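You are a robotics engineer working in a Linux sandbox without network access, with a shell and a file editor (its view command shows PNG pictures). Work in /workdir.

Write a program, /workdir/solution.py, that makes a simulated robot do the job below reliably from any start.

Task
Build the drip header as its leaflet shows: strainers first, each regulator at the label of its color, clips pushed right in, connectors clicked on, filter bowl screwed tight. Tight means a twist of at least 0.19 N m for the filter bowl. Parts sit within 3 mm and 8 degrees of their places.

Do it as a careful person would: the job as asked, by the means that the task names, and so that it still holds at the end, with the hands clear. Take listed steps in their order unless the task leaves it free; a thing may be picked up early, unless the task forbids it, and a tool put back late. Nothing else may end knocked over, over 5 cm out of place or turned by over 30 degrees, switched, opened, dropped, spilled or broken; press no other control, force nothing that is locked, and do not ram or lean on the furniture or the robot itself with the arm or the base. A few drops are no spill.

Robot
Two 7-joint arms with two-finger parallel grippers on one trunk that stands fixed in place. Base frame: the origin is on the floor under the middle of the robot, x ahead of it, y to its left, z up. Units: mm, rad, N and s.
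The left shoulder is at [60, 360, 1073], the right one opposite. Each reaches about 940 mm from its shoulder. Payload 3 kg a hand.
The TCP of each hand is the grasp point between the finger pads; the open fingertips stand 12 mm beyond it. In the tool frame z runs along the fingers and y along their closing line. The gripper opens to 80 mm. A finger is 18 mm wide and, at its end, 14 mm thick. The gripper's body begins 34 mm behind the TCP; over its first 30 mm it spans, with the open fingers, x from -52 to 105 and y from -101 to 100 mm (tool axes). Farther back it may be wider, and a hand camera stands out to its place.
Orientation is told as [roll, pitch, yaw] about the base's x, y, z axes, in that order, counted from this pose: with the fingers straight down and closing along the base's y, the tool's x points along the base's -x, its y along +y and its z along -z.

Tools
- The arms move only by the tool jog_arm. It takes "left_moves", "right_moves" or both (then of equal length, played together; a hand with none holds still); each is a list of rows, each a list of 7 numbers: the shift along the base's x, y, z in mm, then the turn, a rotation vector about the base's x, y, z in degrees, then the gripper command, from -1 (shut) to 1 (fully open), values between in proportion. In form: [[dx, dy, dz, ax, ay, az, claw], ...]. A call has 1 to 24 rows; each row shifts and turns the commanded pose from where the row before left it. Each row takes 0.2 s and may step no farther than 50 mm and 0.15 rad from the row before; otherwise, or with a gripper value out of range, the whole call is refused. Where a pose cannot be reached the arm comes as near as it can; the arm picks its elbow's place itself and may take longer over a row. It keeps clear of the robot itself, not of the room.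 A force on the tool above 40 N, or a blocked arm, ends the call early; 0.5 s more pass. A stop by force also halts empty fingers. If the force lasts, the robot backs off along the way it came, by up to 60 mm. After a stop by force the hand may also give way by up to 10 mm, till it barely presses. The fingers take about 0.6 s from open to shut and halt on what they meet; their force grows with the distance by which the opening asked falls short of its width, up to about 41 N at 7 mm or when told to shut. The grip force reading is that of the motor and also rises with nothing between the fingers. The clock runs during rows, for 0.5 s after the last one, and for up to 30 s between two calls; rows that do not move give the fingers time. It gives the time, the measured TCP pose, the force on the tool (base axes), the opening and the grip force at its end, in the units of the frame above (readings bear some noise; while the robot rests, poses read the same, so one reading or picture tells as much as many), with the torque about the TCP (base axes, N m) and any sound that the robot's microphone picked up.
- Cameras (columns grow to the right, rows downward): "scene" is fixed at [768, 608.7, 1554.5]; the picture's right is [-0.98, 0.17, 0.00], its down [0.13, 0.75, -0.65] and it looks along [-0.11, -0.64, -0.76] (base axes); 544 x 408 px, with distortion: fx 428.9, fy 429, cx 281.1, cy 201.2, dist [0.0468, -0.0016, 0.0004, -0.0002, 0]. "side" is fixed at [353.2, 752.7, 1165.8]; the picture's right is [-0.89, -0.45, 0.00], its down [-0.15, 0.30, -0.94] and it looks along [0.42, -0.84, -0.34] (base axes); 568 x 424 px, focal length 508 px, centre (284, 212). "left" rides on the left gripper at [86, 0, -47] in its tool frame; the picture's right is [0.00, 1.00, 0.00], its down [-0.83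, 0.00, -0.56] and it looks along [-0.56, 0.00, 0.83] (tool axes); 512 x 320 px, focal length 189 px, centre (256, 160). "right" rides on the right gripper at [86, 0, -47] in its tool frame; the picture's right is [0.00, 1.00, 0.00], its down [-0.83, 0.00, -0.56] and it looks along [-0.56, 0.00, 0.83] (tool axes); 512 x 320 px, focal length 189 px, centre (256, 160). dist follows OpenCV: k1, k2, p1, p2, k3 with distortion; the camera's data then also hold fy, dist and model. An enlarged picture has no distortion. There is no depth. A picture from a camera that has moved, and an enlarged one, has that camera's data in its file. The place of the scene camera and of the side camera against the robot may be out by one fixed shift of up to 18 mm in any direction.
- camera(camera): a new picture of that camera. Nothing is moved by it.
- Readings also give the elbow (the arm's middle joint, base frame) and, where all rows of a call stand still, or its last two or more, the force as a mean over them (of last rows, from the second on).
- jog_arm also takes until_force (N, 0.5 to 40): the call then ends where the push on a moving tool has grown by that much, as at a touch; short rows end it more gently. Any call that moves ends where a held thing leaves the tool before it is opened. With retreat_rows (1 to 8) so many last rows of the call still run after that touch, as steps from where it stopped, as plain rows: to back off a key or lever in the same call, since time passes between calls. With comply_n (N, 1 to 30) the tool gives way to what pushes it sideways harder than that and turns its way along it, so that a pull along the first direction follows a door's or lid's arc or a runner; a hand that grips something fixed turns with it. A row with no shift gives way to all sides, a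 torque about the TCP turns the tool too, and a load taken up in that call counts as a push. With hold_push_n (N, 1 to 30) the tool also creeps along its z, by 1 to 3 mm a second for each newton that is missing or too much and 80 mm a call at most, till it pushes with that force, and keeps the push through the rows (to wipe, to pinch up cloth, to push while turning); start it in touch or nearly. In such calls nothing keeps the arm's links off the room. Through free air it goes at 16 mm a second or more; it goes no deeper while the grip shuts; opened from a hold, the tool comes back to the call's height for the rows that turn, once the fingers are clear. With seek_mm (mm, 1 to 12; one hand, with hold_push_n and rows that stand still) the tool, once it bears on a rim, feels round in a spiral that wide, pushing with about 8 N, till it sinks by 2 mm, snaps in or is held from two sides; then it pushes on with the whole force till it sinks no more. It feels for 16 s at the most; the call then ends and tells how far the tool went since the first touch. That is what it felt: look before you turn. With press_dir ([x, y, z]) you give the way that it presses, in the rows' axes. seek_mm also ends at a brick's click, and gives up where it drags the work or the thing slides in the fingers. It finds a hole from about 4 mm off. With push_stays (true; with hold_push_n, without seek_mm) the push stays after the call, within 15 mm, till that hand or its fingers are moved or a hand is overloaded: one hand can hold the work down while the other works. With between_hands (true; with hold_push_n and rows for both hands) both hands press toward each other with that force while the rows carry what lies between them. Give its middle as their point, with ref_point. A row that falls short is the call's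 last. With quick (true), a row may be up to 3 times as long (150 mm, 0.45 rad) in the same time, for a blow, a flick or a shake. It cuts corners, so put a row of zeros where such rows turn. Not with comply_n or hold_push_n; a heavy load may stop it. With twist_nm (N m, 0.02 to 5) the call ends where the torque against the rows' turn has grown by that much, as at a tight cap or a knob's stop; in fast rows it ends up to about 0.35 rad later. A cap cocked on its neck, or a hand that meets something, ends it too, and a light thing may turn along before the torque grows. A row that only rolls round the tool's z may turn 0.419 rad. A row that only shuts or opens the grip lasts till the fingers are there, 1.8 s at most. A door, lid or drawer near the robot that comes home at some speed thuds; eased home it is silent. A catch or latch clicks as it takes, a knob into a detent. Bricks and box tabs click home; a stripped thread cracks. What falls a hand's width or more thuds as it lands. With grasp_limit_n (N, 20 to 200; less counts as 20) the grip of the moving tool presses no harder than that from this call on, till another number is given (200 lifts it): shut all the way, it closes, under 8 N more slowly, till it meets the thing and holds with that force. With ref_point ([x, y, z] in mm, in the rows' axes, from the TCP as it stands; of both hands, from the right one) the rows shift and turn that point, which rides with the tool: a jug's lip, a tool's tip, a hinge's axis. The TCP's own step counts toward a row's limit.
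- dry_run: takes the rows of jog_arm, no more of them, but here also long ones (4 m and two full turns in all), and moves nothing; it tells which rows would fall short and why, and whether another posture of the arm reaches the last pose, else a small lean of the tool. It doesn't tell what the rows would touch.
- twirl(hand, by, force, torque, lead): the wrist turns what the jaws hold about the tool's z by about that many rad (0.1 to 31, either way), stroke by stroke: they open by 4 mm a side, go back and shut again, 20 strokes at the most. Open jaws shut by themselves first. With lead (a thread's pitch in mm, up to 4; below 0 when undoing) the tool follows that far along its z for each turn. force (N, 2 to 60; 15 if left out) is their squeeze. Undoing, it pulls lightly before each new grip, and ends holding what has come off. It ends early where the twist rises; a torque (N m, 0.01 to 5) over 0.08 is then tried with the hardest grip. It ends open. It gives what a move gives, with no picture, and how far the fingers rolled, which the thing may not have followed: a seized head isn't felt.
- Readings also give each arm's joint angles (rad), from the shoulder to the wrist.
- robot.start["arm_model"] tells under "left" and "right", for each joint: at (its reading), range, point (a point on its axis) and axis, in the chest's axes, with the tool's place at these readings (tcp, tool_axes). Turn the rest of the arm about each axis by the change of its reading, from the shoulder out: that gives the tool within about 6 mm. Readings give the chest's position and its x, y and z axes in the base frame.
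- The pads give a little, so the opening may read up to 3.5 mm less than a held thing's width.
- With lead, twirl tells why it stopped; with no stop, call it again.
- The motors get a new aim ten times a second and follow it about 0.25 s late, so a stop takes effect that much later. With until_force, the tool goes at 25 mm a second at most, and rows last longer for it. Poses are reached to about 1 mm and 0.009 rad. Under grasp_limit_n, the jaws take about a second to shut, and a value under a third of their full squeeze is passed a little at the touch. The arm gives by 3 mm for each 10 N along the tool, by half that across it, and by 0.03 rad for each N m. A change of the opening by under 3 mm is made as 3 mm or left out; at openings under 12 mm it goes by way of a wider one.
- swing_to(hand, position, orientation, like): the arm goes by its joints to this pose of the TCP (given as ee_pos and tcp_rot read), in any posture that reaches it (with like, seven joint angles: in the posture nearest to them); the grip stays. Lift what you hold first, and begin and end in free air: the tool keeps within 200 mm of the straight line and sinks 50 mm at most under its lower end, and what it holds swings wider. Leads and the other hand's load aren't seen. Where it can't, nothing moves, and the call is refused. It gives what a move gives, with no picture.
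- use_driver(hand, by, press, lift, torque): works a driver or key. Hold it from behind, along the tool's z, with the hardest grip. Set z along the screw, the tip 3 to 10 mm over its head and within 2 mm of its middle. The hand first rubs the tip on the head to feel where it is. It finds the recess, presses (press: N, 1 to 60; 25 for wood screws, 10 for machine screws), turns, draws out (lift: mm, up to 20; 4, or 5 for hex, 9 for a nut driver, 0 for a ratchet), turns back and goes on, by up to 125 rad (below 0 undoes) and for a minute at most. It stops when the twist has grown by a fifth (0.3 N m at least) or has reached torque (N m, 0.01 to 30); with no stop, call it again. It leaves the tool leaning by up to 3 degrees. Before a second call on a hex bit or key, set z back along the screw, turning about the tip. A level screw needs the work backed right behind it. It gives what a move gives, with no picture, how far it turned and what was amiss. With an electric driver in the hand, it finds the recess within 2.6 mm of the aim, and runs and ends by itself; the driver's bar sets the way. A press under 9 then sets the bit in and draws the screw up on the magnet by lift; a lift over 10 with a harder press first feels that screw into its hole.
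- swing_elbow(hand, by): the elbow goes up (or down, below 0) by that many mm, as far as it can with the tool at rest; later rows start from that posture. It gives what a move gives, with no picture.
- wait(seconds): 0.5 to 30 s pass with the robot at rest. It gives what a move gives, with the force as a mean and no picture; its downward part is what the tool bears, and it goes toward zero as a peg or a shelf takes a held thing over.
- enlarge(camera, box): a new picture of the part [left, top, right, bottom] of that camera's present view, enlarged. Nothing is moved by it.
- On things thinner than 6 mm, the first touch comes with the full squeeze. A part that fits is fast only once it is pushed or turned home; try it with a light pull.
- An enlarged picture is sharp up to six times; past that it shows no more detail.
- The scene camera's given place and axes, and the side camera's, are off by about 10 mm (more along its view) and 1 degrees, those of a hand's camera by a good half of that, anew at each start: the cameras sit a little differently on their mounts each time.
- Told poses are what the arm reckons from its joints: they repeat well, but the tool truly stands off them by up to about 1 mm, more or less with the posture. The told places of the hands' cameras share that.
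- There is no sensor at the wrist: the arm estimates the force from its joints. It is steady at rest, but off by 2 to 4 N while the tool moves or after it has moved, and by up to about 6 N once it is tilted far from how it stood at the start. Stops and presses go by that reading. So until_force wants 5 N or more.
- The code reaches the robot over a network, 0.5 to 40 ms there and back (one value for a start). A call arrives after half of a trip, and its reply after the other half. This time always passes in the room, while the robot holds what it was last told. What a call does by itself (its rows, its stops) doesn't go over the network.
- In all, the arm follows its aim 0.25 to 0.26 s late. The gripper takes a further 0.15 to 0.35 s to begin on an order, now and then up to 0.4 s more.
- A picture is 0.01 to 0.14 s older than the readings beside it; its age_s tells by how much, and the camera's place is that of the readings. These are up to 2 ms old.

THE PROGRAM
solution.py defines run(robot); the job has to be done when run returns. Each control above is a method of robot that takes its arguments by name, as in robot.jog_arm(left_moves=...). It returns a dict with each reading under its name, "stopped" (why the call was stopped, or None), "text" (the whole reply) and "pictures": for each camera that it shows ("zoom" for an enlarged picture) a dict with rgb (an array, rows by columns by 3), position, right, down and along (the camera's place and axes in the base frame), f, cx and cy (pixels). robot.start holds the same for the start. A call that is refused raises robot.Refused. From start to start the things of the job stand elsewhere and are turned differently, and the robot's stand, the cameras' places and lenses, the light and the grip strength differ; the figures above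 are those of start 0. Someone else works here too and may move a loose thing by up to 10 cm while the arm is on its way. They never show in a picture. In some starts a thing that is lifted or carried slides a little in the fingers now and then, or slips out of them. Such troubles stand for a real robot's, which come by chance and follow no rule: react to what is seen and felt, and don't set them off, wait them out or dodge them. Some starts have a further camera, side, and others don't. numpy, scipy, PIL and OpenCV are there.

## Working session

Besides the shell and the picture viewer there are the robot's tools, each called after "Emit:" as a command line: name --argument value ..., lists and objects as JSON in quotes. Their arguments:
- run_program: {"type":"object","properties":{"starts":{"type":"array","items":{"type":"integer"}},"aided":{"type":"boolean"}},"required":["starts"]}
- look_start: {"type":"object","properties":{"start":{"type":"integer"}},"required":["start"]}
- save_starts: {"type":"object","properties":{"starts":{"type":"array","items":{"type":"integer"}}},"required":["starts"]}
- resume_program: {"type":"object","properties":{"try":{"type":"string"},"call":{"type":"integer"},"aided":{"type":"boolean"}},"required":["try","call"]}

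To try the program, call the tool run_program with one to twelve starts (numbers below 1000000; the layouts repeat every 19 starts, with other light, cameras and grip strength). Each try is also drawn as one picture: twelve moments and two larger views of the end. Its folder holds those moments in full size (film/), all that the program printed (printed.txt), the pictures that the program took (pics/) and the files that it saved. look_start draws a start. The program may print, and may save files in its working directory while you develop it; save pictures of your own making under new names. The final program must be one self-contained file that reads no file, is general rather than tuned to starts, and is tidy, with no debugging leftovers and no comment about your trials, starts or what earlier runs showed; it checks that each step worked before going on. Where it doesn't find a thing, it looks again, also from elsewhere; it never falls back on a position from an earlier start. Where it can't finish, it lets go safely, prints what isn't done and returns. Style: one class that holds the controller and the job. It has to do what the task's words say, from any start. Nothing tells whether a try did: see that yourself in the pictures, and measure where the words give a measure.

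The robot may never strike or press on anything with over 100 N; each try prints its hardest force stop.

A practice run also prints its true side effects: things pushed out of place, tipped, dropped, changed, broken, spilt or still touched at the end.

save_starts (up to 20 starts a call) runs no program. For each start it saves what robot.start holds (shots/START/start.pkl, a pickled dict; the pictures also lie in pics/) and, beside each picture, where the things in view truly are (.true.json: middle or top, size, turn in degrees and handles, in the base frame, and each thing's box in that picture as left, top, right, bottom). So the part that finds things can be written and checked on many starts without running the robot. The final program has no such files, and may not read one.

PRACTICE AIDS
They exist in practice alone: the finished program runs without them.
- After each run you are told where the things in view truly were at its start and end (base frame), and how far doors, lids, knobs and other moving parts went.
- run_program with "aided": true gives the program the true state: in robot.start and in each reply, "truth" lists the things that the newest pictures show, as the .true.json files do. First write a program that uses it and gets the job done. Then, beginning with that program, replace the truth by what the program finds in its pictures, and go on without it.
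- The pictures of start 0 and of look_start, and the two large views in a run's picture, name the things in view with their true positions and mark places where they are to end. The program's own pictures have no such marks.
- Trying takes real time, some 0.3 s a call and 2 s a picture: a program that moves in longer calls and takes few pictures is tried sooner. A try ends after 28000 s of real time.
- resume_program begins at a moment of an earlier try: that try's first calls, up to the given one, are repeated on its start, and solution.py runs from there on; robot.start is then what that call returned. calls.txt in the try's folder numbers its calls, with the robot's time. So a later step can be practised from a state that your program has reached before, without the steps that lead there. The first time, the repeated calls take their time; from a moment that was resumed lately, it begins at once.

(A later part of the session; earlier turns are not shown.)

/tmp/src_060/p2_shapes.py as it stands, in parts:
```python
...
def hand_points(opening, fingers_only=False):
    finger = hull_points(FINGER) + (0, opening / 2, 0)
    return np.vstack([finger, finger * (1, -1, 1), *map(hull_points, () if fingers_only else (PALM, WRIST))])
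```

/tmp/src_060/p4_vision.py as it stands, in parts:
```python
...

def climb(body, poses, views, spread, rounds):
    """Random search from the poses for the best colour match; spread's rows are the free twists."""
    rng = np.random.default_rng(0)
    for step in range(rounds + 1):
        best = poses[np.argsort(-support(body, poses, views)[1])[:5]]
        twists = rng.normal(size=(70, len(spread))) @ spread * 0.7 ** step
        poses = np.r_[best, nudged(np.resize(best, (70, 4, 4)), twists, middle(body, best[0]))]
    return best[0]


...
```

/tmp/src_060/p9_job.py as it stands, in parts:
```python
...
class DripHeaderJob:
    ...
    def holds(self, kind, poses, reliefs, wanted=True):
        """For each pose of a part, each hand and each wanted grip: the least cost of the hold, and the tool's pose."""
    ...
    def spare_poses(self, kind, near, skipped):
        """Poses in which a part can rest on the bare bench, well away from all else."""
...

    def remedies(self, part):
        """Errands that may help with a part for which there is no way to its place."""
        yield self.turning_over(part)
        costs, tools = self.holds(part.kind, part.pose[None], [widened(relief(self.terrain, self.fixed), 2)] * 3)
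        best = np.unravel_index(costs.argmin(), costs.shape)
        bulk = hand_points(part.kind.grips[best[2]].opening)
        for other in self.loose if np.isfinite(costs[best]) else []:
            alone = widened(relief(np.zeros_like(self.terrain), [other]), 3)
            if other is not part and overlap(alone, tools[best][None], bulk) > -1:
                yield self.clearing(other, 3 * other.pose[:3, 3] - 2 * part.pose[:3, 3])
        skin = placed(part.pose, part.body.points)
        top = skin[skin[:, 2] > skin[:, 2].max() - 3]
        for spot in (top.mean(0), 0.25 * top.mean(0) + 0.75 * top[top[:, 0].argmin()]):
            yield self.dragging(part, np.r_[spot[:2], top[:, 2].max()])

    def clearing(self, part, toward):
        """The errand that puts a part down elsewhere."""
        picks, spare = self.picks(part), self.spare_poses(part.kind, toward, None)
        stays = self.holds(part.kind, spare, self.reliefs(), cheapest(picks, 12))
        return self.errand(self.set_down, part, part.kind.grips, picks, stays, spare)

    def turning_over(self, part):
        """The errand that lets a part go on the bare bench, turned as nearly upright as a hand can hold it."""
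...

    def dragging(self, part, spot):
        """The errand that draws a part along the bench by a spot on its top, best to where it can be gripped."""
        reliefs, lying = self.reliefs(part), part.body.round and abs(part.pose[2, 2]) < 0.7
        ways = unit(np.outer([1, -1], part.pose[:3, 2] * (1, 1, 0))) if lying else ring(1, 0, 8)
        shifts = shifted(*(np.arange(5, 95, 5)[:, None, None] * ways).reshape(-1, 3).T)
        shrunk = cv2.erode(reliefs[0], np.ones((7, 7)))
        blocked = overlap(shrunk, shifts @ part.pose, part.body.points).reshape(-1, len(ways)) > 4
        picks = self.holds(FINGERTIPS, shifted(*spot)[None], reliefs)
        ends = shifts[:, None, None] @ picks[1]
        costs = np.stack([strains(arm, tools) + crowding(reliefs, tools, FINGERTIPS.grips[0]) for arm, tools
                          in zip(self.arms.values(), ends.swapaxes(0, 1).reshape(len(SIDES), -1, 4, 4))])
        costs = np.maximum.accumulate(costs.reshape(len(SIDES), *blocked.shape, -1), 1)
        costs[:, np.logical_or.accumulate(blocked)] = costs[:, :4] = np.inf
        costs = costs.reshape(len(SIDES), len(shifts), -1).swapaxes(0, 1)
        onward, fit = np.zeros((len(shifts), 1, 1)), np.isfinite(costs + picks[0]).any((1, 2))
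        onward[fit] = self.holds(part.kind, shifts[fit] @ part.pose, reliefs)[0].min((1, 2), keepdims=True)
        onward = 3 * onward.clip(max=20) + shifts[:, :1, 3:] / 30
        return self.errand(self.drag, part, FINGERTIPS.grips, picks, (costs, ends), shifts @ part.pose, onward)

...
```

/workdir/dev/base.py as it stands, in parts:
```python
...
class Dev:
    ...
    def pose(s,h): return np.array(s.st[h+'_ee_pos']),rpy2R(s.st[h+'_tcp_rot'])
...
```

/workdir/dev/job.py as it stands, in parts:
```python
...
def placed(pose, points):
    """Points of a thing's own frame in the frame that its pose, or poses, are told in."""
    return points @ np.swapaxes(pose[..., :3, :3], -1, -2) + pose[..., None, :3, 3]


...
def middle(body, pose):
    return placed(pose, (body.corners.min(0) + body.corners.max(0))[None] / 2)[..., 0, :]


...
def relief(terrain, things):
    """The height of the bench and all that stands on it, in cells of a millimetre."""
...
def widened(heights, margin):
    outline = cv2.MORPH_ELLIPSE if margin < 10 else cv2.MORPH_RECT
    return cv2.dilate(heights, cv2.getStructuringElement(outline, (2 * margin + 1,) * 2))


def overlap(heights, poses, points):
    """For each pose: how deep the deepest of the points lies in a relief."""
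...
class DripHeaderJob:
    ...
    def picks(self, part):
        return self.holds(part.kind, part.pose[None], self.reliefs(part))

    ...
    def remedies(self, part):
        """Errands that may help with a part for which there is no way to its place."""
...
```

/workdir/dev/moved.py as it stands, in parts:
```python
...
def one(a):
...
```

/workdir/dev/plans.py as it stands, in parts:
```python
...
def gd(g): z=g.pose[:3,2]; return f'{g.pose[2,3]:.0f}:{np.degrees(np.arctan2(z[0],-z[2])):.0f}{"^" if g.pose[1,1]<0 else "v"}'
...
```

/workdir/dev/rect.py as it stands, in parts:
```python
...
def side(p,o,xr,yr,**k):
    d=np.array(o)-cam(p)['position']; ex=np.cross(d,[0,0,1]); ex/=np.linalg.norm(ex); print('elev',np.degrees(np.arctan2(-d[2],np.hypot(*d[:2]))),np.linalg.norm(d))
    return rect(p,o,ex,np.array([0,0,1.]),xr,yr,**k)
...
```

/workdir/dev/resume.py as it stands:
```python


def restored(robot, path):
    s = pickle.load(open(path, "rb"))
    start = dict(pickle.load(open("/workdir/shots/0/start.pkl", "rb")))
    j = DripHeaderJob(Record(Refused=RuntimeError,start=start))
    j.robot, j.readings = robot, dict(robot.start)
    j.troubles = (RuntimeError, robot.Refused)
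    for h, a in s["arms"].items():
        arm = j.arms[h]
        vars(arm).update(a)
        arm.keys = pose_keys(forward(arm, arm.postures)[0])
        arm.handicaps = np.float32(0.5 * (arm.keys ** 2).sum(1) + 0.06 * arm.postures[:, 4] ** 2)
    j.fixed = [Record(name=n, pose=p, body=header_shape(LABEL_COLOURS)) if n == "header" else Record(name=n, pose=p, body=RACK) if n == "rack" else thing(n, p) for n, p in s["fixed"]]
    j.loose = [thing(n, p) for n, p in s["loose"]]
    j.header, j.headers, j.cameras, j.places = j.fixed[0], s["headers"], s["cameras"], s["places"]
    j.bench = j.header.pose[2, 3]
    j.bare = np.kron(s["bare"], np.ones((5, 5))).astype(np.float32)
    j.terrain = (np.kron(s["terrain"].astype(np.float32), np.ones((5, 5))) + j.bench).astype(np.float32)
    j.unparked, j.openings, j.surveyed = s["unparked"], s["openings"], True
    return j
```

```bash
cd /workdir; ls runs/060_start145 | grep state | head -12; grep -h ERRAND runs/055_start126/log.txt runs/060_start145/log.txt| grep -i "regulator\|set_down\|drag" | cut -c1-170; grep -n "53[0-9]\.\|52[0-9]\." runs/060_start145/calls.txt; cat dev/bycall.py; cat dev/stock.py
```

```text
state0115.pkl
state0192.pkl
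state0240.pkl
state0292.pkl
state0331.pkl
state0378.pkl
state0428.pkl
state0462.pkl
state0515.pkl
state0595.pkl
state0676.pkl
state0762.pkl
ERRAND 326.8 insert red regulator left 0.53 -65.0 26 [ 770.46 -116.09  789.93] [ 0.51 -0.25 -0.82] [ 0.54 -0.2  -0.82]
ERRAND 371.4 insert blue regulator right 0.25 -195.0 26 [ 796.14 -322.64  786.48] [ 0.34  0.01 -0.94] [ 0.32  0.12 -0.94]
ERRAND 433.7 set_down green regulator right 2.5 [670.   -10.   740.48] 26 [ 870.06 -182.02  786.48] [ 0.33  0.07 -0.94] [ 0.3   0.17 -0.94]
ERRAND 468.0 insert green regulator left 0.25 0.0 26 [667.44  -8.44 786.67] [ 0.29 -0.17 -0.94] [ 0.34 -0.06 -0.94]
ERRAND 518.3 set_down connector right 6.0 [ 779.   -330.95  753.93] 44 [723.2  -54.56 758.43] [ 0. -0. -1.] [-0. -0. -1.]
ERRAND 559.0 set_down yellow regulator right 7.08 [ 671.5  -297.96  755.48] 15 [740.42 -57.84 755.48] [ 0.  0. -1.] [-0. -0. -1.]
ERRAND 589.5 insert yellow regulator right 1.03 -130.0 26 [ 694.62 -338.01  758.05] [-0.29  0.5  -0.82] [ 0.82 -0.   -0.57]
ERRAND 720.1 set_down clip left 3.15 [670.08 269.87 740.48] 11.6 [728.68 115.65 757.28] [ 0.  0. -1.] [ 0.  0. -1.]
ERRAND 784.8 set_down clip right 7.43 [689.87 -69.92 740.48] 23 [721.12  26.85 759.48] [ 0.34  0.04 -0.94] [-0.17 -0.3  -0.94]
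ERRAND 992.7 set_down connector right 3.07 [ 689.05 -201.    753.93] 26.9 [ 663.82 -240.42  757.43] [-0.  0. -1.] [ 0.  0. -1.]
ERRAND 331.8 insert red regulator left 0.53 -65.0 26 [ 769.5  -116.83  790.01] [ 0.52 -0.24 -0.82] [ 0.54 -0.2  -0.82]
ERRAND 378.9 insert blue regulator right 0.25 -195.0 26 [ 794.65 -322.07  785.98] [ 0.34 -0.01 -0.94] [ 0.32  0.12 -0.94]
ERRAND 428.0 set_down green regulator right 2.5 [670.   -10.   739.98] 26 [ 868.25 -182.43  785.98] [ 0.34  0.07 -0.94] [ 0.3   0.17 -0.94]
ERRAND 462.6 insert green regulator left 0.25 0.0 26 [667.62  -7.76 785.66] [ 0.3  -0.17 -0.94] [ 0.34 -0.06 -0.94]
ERRAND 515.2 set_down connector right 6.0 [ 779.   -330.95  753.43] 44 [721.92 -55.58 757.93] [ 0. -0. -1.] [-0. -0. -1.]
255:255 524.3 s jog_arm
256:256 525.0 s jog_arm
257:257 530.2 s jog_arm
258:258 530.2 s enlarge
259:259 531.5 s jog_arm
260:260 531.5 s enlarge
261:261 532.7 s jog_arm
262:262 536.8 s jog_arm
263:263 537.8 s jog_arm
596:596 1520.5 s jog_arm
597:597 1520.5 s enlarge
598:598 1522.4 s jog_arm
599:599 1522.4 s enlarge
import sys,glob,cv2,os,numpy as np
from base import montage
def picture(run,call):
    pics=sorted(glob.glob(run+'/pics/*_zoom.png'),key=lambda f:int(os.path.basename(f).split('_')[0]))
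    calls=[int(l.split()[0]) for l in open(run+'/calls.txt') if 'enlarge' in l]
    return pics[calls.index(call)]
if __name__=='__main__':
    run=glob.glob(f'/workdir/runs/{sys.argv[2]}*')[0]; ims=[]
    for k in sys.argv[3:]:
        im=cv2.imread(picture(run,int(k)))[...,::-1].copy(); cv2.putText(im,k,(5,20),0,.7,(255,255,0),2); ims.append(im)
    montage(ims,2 if len(ims) in (2,4) else 3,sys.argv[1])
# offline stock taking -> data/w{i}.pkl
from off import *
from multiprocessing import Pool
job.log=lambda *a:None
def fake(i):
    st=pickle.load(open(f'/workdir/shots/{i}/start.pkl','rb')); return DripHeaderJob(Record(Refused=RuntimeError,start=st))
def places(j,labels=LABEL_COLOURS):
    steps = [[("strainer", y) for y in SOCKETS], [(label + " regulator", y) for label, y in zip(labels, SOCKETS)],[("clip", y) for y in SOCKETS], [("connector", y) for y in SOCKETS],[("screen", FILTER)], [("bowl", FILTER)]]
    j.places = [Record(name=name, step=number, seat=shifted(KINDS[name].seat[0], y, KINDS[name].seat[1])) for number, step in enumerate(steps) for name, y in step]
def one(i):
    L=[]; job.log=lambda *a:L.append(a)
    j=fake(i); V,P=calibrated(i); V=V[:12]; j.header=Record(name='header',body=header_shape(LABEL_COLOURS),pose=P); j.bench=P[2,3]; j.fixed=[j.header]; places(j)
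    for v in V: explain(v,j.header)
    for f in find(RACK,[STANDING],1,V,np.full(MAP_SIZE,j.bench),j.fixed,loose=False): j.fixed.append(Record(name='rack',body=RACK,pose=f.pose))
    j.take_stock(V); T=truth(i); e=[]
    for p in j.loose:
        d=min([np.linalg.norm(middle(p.body,p.pose)-t['centre']) for t in T if all(w in t['name'] for w in p.name.split())]+[999]); e.append(round(d) if d<30 else p.name[:4])
    pickle.dump(dict(fixed=[(f.name,f.pose) for f in j.fixed],loose=[(f.name,f.pose) for f in j.loose],bare=j.bare[::5,::5],terrain=j.terrain[::5,::5]),open(f'/workdir/data/w{i}.pkl','wb'))
    return f'{i} {len(j.fixed)} {len(j.loose)} {e} rack {j.fixed[-1].pose[:2,3].round()} '+' '.join(l[0][:5]+w for l in L for w in l[2:] if float(w.split('/')[-1])<0.64)
def world(i):
    j=fake(i); w=pickle.load(open(f'/workdir/data/w{i}.pkl','rb')); places(j)
    j.fixed=[Record(name=n,pose=p,body=header_shape(LABEL_COLOURS) if n=='header' else RACK) for n,p in w['fixed']]; j.header=j.fixed[0]; j.bench=j.header.pose[2,3]; j.headers={h:j.header.pose for h in SIDES}
    j.loose=[thing(n,j.grounded(thing(n,p))) for n,p in w['loose']]; j.bare,j.terrain=(np.kron(w[k],np.ones((5,5))).astype(np.float32) for k in('bare','terrain')); return j
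if __name__=='__main__':
  with Pool(2) as p:
    for r in p.imap(one,[int(a) for a in sys.argv[1:]] or range(19)): print(r)
  ims=[]
  for i in range(19):
    j=world(i); h=relief(j.terrain,j.fixed+j.loose)-j.bench; im=cv2.applyColorMap(np.uint8(np.clip(np.sqrt(np.maximum(h,0))*15,0,255)),cv2.COLORMAP_TURBO)[...,::-1].copy(); im[(j.bare==0)&(h<1)]=0; ims.append(im[::-4,::-4])
  montage(ims,4,'/tmp/a.png')
```

```bash
cd /workdir/dev; python3 bycall.py /tmp/x.png 060_start145 258 260; cat > /tmp/d.py <<'E'
from plans import *
import job
exec(open('/workdir/dev/resume.py').read())
def load(path):
    st=pickle.load(open('/workdir/shots/0/start.pkl','rb'))
    return restored(Record(start=st,Refused=RuntimeError),path)
if __name__=='__main__':
  for t in ('0515','0595'):
    j=load(f'/workdir/runs/060_start145/state{t}.pkl'); print(t,len(j.mishaps))
    reg=next(p for p in j.loose if 'yellow' in p.name)
    for p in j.loose:
        if np.linalg.norm(middle(p.body,p.pose)-middle(reg.body,reg.pose))<130:
            c=j.picks(p)[0][0].min(0); print(' ',p.name,middle(p.body,p.pose).round(),p.pose[:3,2].round(2),' '.join(f'{gd(p.kind.grips[g])}w{p.kind.grips[g].width}={c[g]:.1f}' for g in np.argsort(c)[:6] if c[g]<99))
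    for e in j.remedies(reg): print('   remedy',e.deed.__name__,e.part.name,middle(e.part.body,e.part.pose).round(),e.cost)
E
cd ..; dev/py /tmp/d.py
```

```text
0515 0
  yellow regulator [772. -72. 755.] [-0.93  0.38  0.  ] 
  connector [722. -56. 753.] [0.12 0.99 0.  ] 22:0^w44=3.0 22:0vw44=3.3 22:0^w44=3.8 22:0^w44=3.8 22:0vw44=4.1 22:0vw44=4.1
  connector [ 673. -134.  753.] [ 1.   -0.01  0.  ] 17:90^w26.9=0.2 17:115^w26.9=0.2 17:55vw26.9=0.3 17:90vw26.9=0.4 17:65vw26.9=0.4 17:135^w26.9=0.5
  clip [719.  43. 749.] [0. 0. 1.] 19:0^w23=2.6 19:0^w23=2.6 19:0^w23=2.8 19:0vw23=2.9 19:0^w23=3.0 19:0vw23=3.3
   remedy set_down yellow regulator [772. -72. 755.] inf
   remedy set_down connector [722. -56. 753.] 6.000005526896231
   remedy drag yellow regulator [772. -72. 755.] inf
   remedy drag yellow regulator [772. -72. 755.] inf
0595 0
  yellow regulator [772. -72. 755.] [-0.92  0.39  0.  ] 
  connector [ 673. -134.  753.] [ 1.   -0.01  0.  ] 17:90^w26.9=0.2 17:115^w26.9=0.2 17:55vw26.9=0.3 17:90vw26.9=0.4 17:65vw26.9=0.4 17:135^w26.9=0.5
  connector [722. -55. 753.] [0.12 0.99 0.  ] 
  clip [722.  13. 749.] [0. 0. 1.] 
   remedy set_down yellow regulator [772. -72. 755.] inf
   remedy set_down connector [722. -55. 753.] inf
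   remedy drag yellow regulator [772. -72. 755.] inf
   remedy drag yellow regulator [772. -72. 755.] inf
```

View /tmp/x.png

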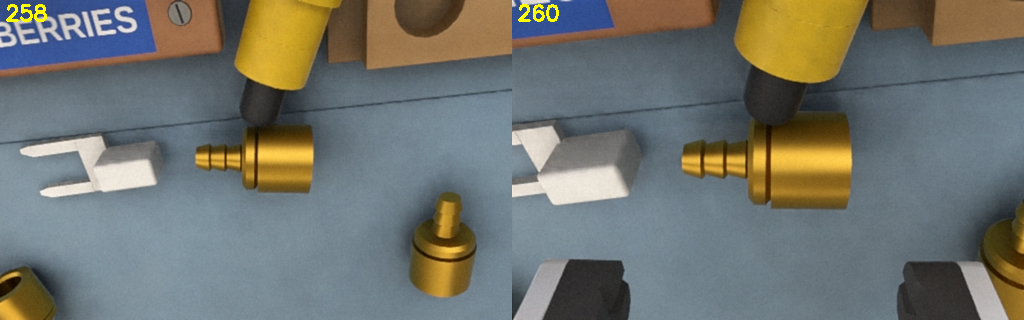

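```bash
cd /workdir; cat dev/moved.py; python3 - <<'E'
p='src/p9_job.py'; s=open(p).read()
a=s.index("    def remedies(self"); b=s.index("    def clearing(self")
s=s[:a]+'''    def remedies(self, part):
        """Errands that may help with a part for which there is no way to its place, the most direct ones first."""
        yield self.turning_over(part)
        costs, tools = self.holds(part.kind, part.pose[None], [widened(relief(self.terrain, self.fixed), 2)] * 3)
        best = np.unravel_index(costs.argmin(), costs.shape)
        bulk = hand_points(part.kind.grips[best[2]].opening)
        others = sorted((other for other in self.loose if other is not part), key=lambda other: spacing(part, other))
        for other in others if np.isfinite(costs[best]) else []:
            if overlap(widened(relief(np.zeros_like(self.terrain), [other]), 3), tools[best][None], bulk) > -1:
                yield self.clearing(other, part)
        yield from self.draggings(part)
        for other in others:
            if spacing(part, other) < 110:
                yield self.clearing(other, part)
                yield from self.draggings(other)

'''+s[b:]
s=s.replace('''    def clearing(self, part, toward):
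        """The errand that puts a part down elsewhere."""
        picks, spare = self.picks(part), self.spare_poses(part.kind, toward, None)
''','''    def clearing(self, part, wanted):
        """The errand that puts a part down away from a wanted one."""
        picks, spare = self.picks(part), self.spare_poses(part.kind, (3 * part.pose - 2 * wanted.pose)[:3, 3], None)
''')
s=s.replace('''    def dragging(self, part, spot):''','''    def draggings(self, part):
        """Errands that drag a part by the middle of its top, or by the top's near side."""
        skin = placed(part.pose, part.body.points)
        top = skin[skin[:, 2] > skin[:, 2].max() - 3]
        for spot in (top.mean(0), 0.25 * top.mean(0) + 0.75 * top[top[:, 0].argmin()]):
            yield self.dragging(part, np.r_[spot[:2], top[:, 2].max()])

    def dragging(self, part, spot):''')
open(p,'w').write(s)
p='src/p4_vision.py'; s=open(p).read()
s=s.replace('''def climb(body''','''def spacing(one, other):
    return np.linalg.norm(middle(one.body, one.pose) - middle(other.body, other.pose))


def climb(body''')
open(p,'w').write(s)
E
grep -n "spacing" src/p2_shapes.py | head; dev/py /tmp/d.py
```

```text
# how often a part that is moved by 60-100 mm just before its pick has no good plan
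from surveys import *
from multiprocessing import Pool
import sys
np.set_printoptions(precision=1,suppress=True,linewidth=200)
def load(s):
    j,_=rebuild(s,[]); j.mishaps=[]; return j
runs={}
for r in sorted(sum([glob.glob(f'/workdir/runs/{k}_*') for k in ('019','022','028','029','034','038')],[])):
    if 'is built' in open(r+'/printed.txt').read(): runs[int(r.split('start')[1])%19]=r
def cases(kinds,n):
    out=[]; rng=np.random.default_rng(1)
    for lay,r in sorted(runs.items()):
        for l in open(r+'/log.txt'):
            if l.startswith('ERRAND') and any(k in l[:45] for k in kinds):
                t=float(l.split()[1]); at=np.array(re.findall(r'\[([^\]]*)\]',l)[-3].split(),float)
                s=[f for f in glob.glob(r+'/state*.pkl') if abs(int(f[-8:-4])-t)<1.1]
                if s: out+=[(lay,s[0],at,int(rng.integers(1e9))) for _ in range(n)]
    return out
def one(a):
    lay,s,at,seed=a; j=load(s); rng=np.random.default_rng(seed)
    part=min(j.loose,key=lambda p:np.linalg.norm(middle(p.body,p.pose)-at)); p0=part.pose
    H=widened(relief(j.terrain,j.others(part)),8); m=middle(part.body,p0)
    for _ in range(30):
        d=rng.uniform(60,100); an=rng.uniform(0,6.283)
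        P=nudged(p0,np.r_[d*np.cos(an),d*np.sin(an),0,0,0,rng.uniform(-.4,.4)],m); P=shifted(z=j.bench-placed(P,part.body.corners)[:,2].min())@P
        c=np.int32(placed(P,part.body.corners)[:,:2]-MAP_ORIGIN)
        if H[c[:,0],c[:,1]].max()<j.bench+1 and j.bare[c[:,0],c[:,1]].min()>0: break
    else: return None
    part.pose=P; j.loose=[p for p in j.loose if p is part or p.name!=part.name or True]
    same=[p for p in j.loose if p is not part and p.name==part.name]
    j.loose=[p for p in j.loose if not any(p is q for q in same)]
    places=[p for p in j.places if p.name==part.name]
    steps=[]
    for _ in range(4):
        try: e=j.plan(places)
        except RuntimeError: steps.append('none'); break
        steps.append(f'{e.deed.__name__}{e.cost:.0f}')
        if e.deed.__name__=='insert': return (lay,part.name,True,steps)
        e.part.pose=e.target
        if e.part is part and not any(abs(r[2,2]-e.target[2,2])<.05 for r in part.kind.rests): return (lay,part.name,True,steps)
    return (lay,part.name,False,steps,middle(part.body,P).round(),P[:3,2] if part.body.round else P[:3,0])
if __name__=='__main__':
    C=cases(sys.argv[1].split(','),int(sys.argv[2])); print(len(C),'cases',len(runs),'layouts',flush=True)
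    with Pool(2) as p: R=[r for r in p.map(one,C,4) if r]
    for r in R:
        if not r[2]: print(*r)
    import collections
    print(collections.Counter((r[1].split()[-1],r[2]) for r in R)); print(collections.Counter(tuple(re.sub(r'[-\d]','',s) for s in r[3]) for r in R if r[2]))
39:def stroke(start, end, spacing):
41:    count = max(1, round(np.linalg.norm(end - start) / spacing))
46:def shape(pieces, spacing):
54:        face = np.searchsorted(areas, np.arange(spacing ** 2 / 2, areas[-1], spacing ** 2))
60:        edges += [stroke(start, end, 0.7 * spacing) for start, end in piece.edges]
70:    return Record(pieces=pieces, planes=planes, spacing=spacing, edges=edges,
0515 0
  yellow regulator [772. -72. 755.] [-0.93  0.38  0.  ] 
  connector [722. -56. 753.] [0.12 0.99 0.  ] 22:0^w44=3.0 22:0vw44=3.3 22:0^w44=3.8 22:0^w44=3.8 22:0vw44=4.1 22:0vw44=4.1
  connector [ 673. -134.  753.] [ 1.   -0.01  0.  ] 17:90^w26.9=0.2 17:115^w26.9=0.2 17:55vw26.9=0.3 17:90vw26.9=0.4 17:65vw26.9=0.4 17:135^w26.9=0.5
  clip [719.  43. 749.] [0. 0. 1.] 19:0^w23=2.6 19:0^w23=2.6 19:0^w23=2.8 19:0vw23=2.9 19:0^w23=3.0 19:0vw23=3.3
   remedy set_down yellow regulator [772. -72. 755.] inf
   remedy set_down connector [722. -56. 753.] 6.000005526896231
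   remedy drag yellow regulator [772. -72. 755.] inf
   remedy drag yellow regulator [772. -72. 755.] inf
   remedy set_down connector [722. -56. 753.] 6.000005526896231
   remedy drag connector [722. -56. 753.] 8.58519394003117
   remedy drag connector [722. -56. 753.] 8.585191002076927
0595 0
  yellow regulator [772. -72. 755.] [-0.92  0.39  0.  ] 
  connector [ 673. -134.  753.] [ 1.   -0.01  0.  ] 17:90^w26.9=0.2 17:115^w26.9=0.2 17:55vw26.9=0.3 17:90vw26.9=0.4 17:65vw26.9=0.4 17:135^w26.9=0.5
  connector [722. -55. 753.] [0.12 0.99 0.  ] 
  clip [722.  13. 749.] [0. 0. 1.] 
   remedy set_down yellow regulator [772. -72. 755.] inf
   remedy set_down connector [722. -55. 753.] inf
   remedy drag yellow regulator [772. -72. 755.] inf
   remedy drag yellow regulator [772. -72. 755.] inf
   remedy set_down connector [722. -55. 753.] inf
   remedy drag connector [722. -55. 753.] 8.78104988807247
   remedy drag connector [722. -55. 753.] 8.781046981793148
   remedy set_down clip [722.  13. 749.] inf
   remedy drag clip [722.  13. 749.] -2.6824477923539276
   remedy drag clip [722.  13. 749.] -2.682471148180698
```

```bash
cd /workdir; sed -i 's/spacing(part, other)/separation(part, other)/' src/p9_job.py; sed -i 's/^def spacing(one, other)/def separation(one, other)/' src/p4_vision.py; python3 - <<'E'
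p='/workdir/src/p9_job.py'; s=open(p).read()
s=s.replace('''        others = sorted((other for other in self.loose if other is not part), key=lambda other: separation(part, other))
''','''        others = sorted(self.loose, key=lambda other: separation(part, other))[1:]
''')
open(p,'w').write(s)
E
cat > /tmp/e.py <<'E'


def run(robot):
    j = restored(robot, "/workdir/runs/060_start145/state0595.pkl")
    j.troubles = (RuntimeError, ValueError, robot.Refused)
    j.run()
E
sh dev/exp.sh /tmp/e.py; awk '$2>570 && $2<602' runs/060_start145/calls.txt | tail -5
```

```text
287 591.3 s enlarge
288 593.2 s jog_arm
289 593.2 s enlarge
290 595.1 s jog_arm
291 595.1 s enlarge
```

Emit:
resume_program --try "060_start145" --call 291

```text
start 145: the program ran to its end; ended at 1482 s after 433 calls; force stops 0; side effects: none; picture: runs/061_start145/film.png
truly, at the start (base frame, mm): mesh strainer middle [630.0, 278.0, 769.0], turned -111.0 degrees; green flow regulator middle [872.0, -181.0, 777.0], turned -103.0 degrees; locking clip middle [673.0, 250.0, 749.0], turned 175.0 degrees; mesh strainer middle [735.0, 280.0, 769.0], turned -89.0 degrees; red flow regulator middle [773.0, -118.0, 781.0], turned -90.0 degrees; locking clip middle [700.0, 167.0, 749.0], turned -99.0 degrees; mesh strainer middle [827.0, 470.0, 769.0], turned -77.0 degrees; yellow flow regulator middle [773.0, -72.0, 754.0], turned -108.0 degrees; locking clip middle [706.0, 115.0, 749.0], turned 89.0 degrees; mesh strainer middle [634.0, 411.0, 769.0], turned 50.0 degrees; blue flow regulator middle [799.0, -322.0, 777.0], turned 150.0 degrees; locking clip middle [719.0, 43.0, 749.0], turned 6.0 degrees; filter screen middle [716.0, 345.0, 770.0], turned -178.0 degrees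; hose connector middle [647.0, 66.0, 753.0], turned -78.0 degrees; hose connector middle [722.0, -55.0, 753.0], turned 173.0 degrees; hose connector middle [673.0, -134.0, 753.0], turned 90.0 degrees
truly, at the end (base frame, mm): mesh strainer middle [825.0, 130.0, 813.0], turned 71.0 degrees; green flow regulator middle [825.0, 195.0, 840.0], turned -64.0 degrees; locking clip middle [813.0, 0.0, 825.0], turned -89.0 degrees; mesh strainer middle [825.0, 65.0, 813.0], turned -124.0 degrees; red flow regulator middle [825.0, 129.0, 840.0], turned -86.0 degrees; locking clip middle [812.0, 195.0, 825.0], turned -90.0 degrees; mesh strainer middle [826.0, 195.0, 813.0], turned -14.0 degrees; yellow flow regulator middle [825.0, 65.0, 840.0], turned 24.0 degrees; locking clip middle [813.0, 66.0, 825.0], turned -90.0 degrees; mesh strainer middle [825.0, -1.0, 813.0], turned -150.0 degrees; blue flow regulator middle [826.0, 0.0, 840.0], turned 171.0 degrees; locking clip middle [813.0, 130.0, 825.0], turned -90.0 degrees; filter screen middle [825.0, 285.0, 838.0], turned -93.0 degrees; hose connector middle [825.0, 130.0, 881.0], turned 131.0 degrees; hose connector middle [825.0, 195.0, 881.0], turned 91.0 degrees; hose connector middle [825.0, 65.0, 881.0], turned 111.0 degrees
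The drip header is built.
```

```bash
cd /workdir; python3 dev/final.py; wc -l solution.py; grep -n "open(\|pickle\|imwrite\|\.save" solution.py | head
```

```text
1517 lines
1517 solution.py
```

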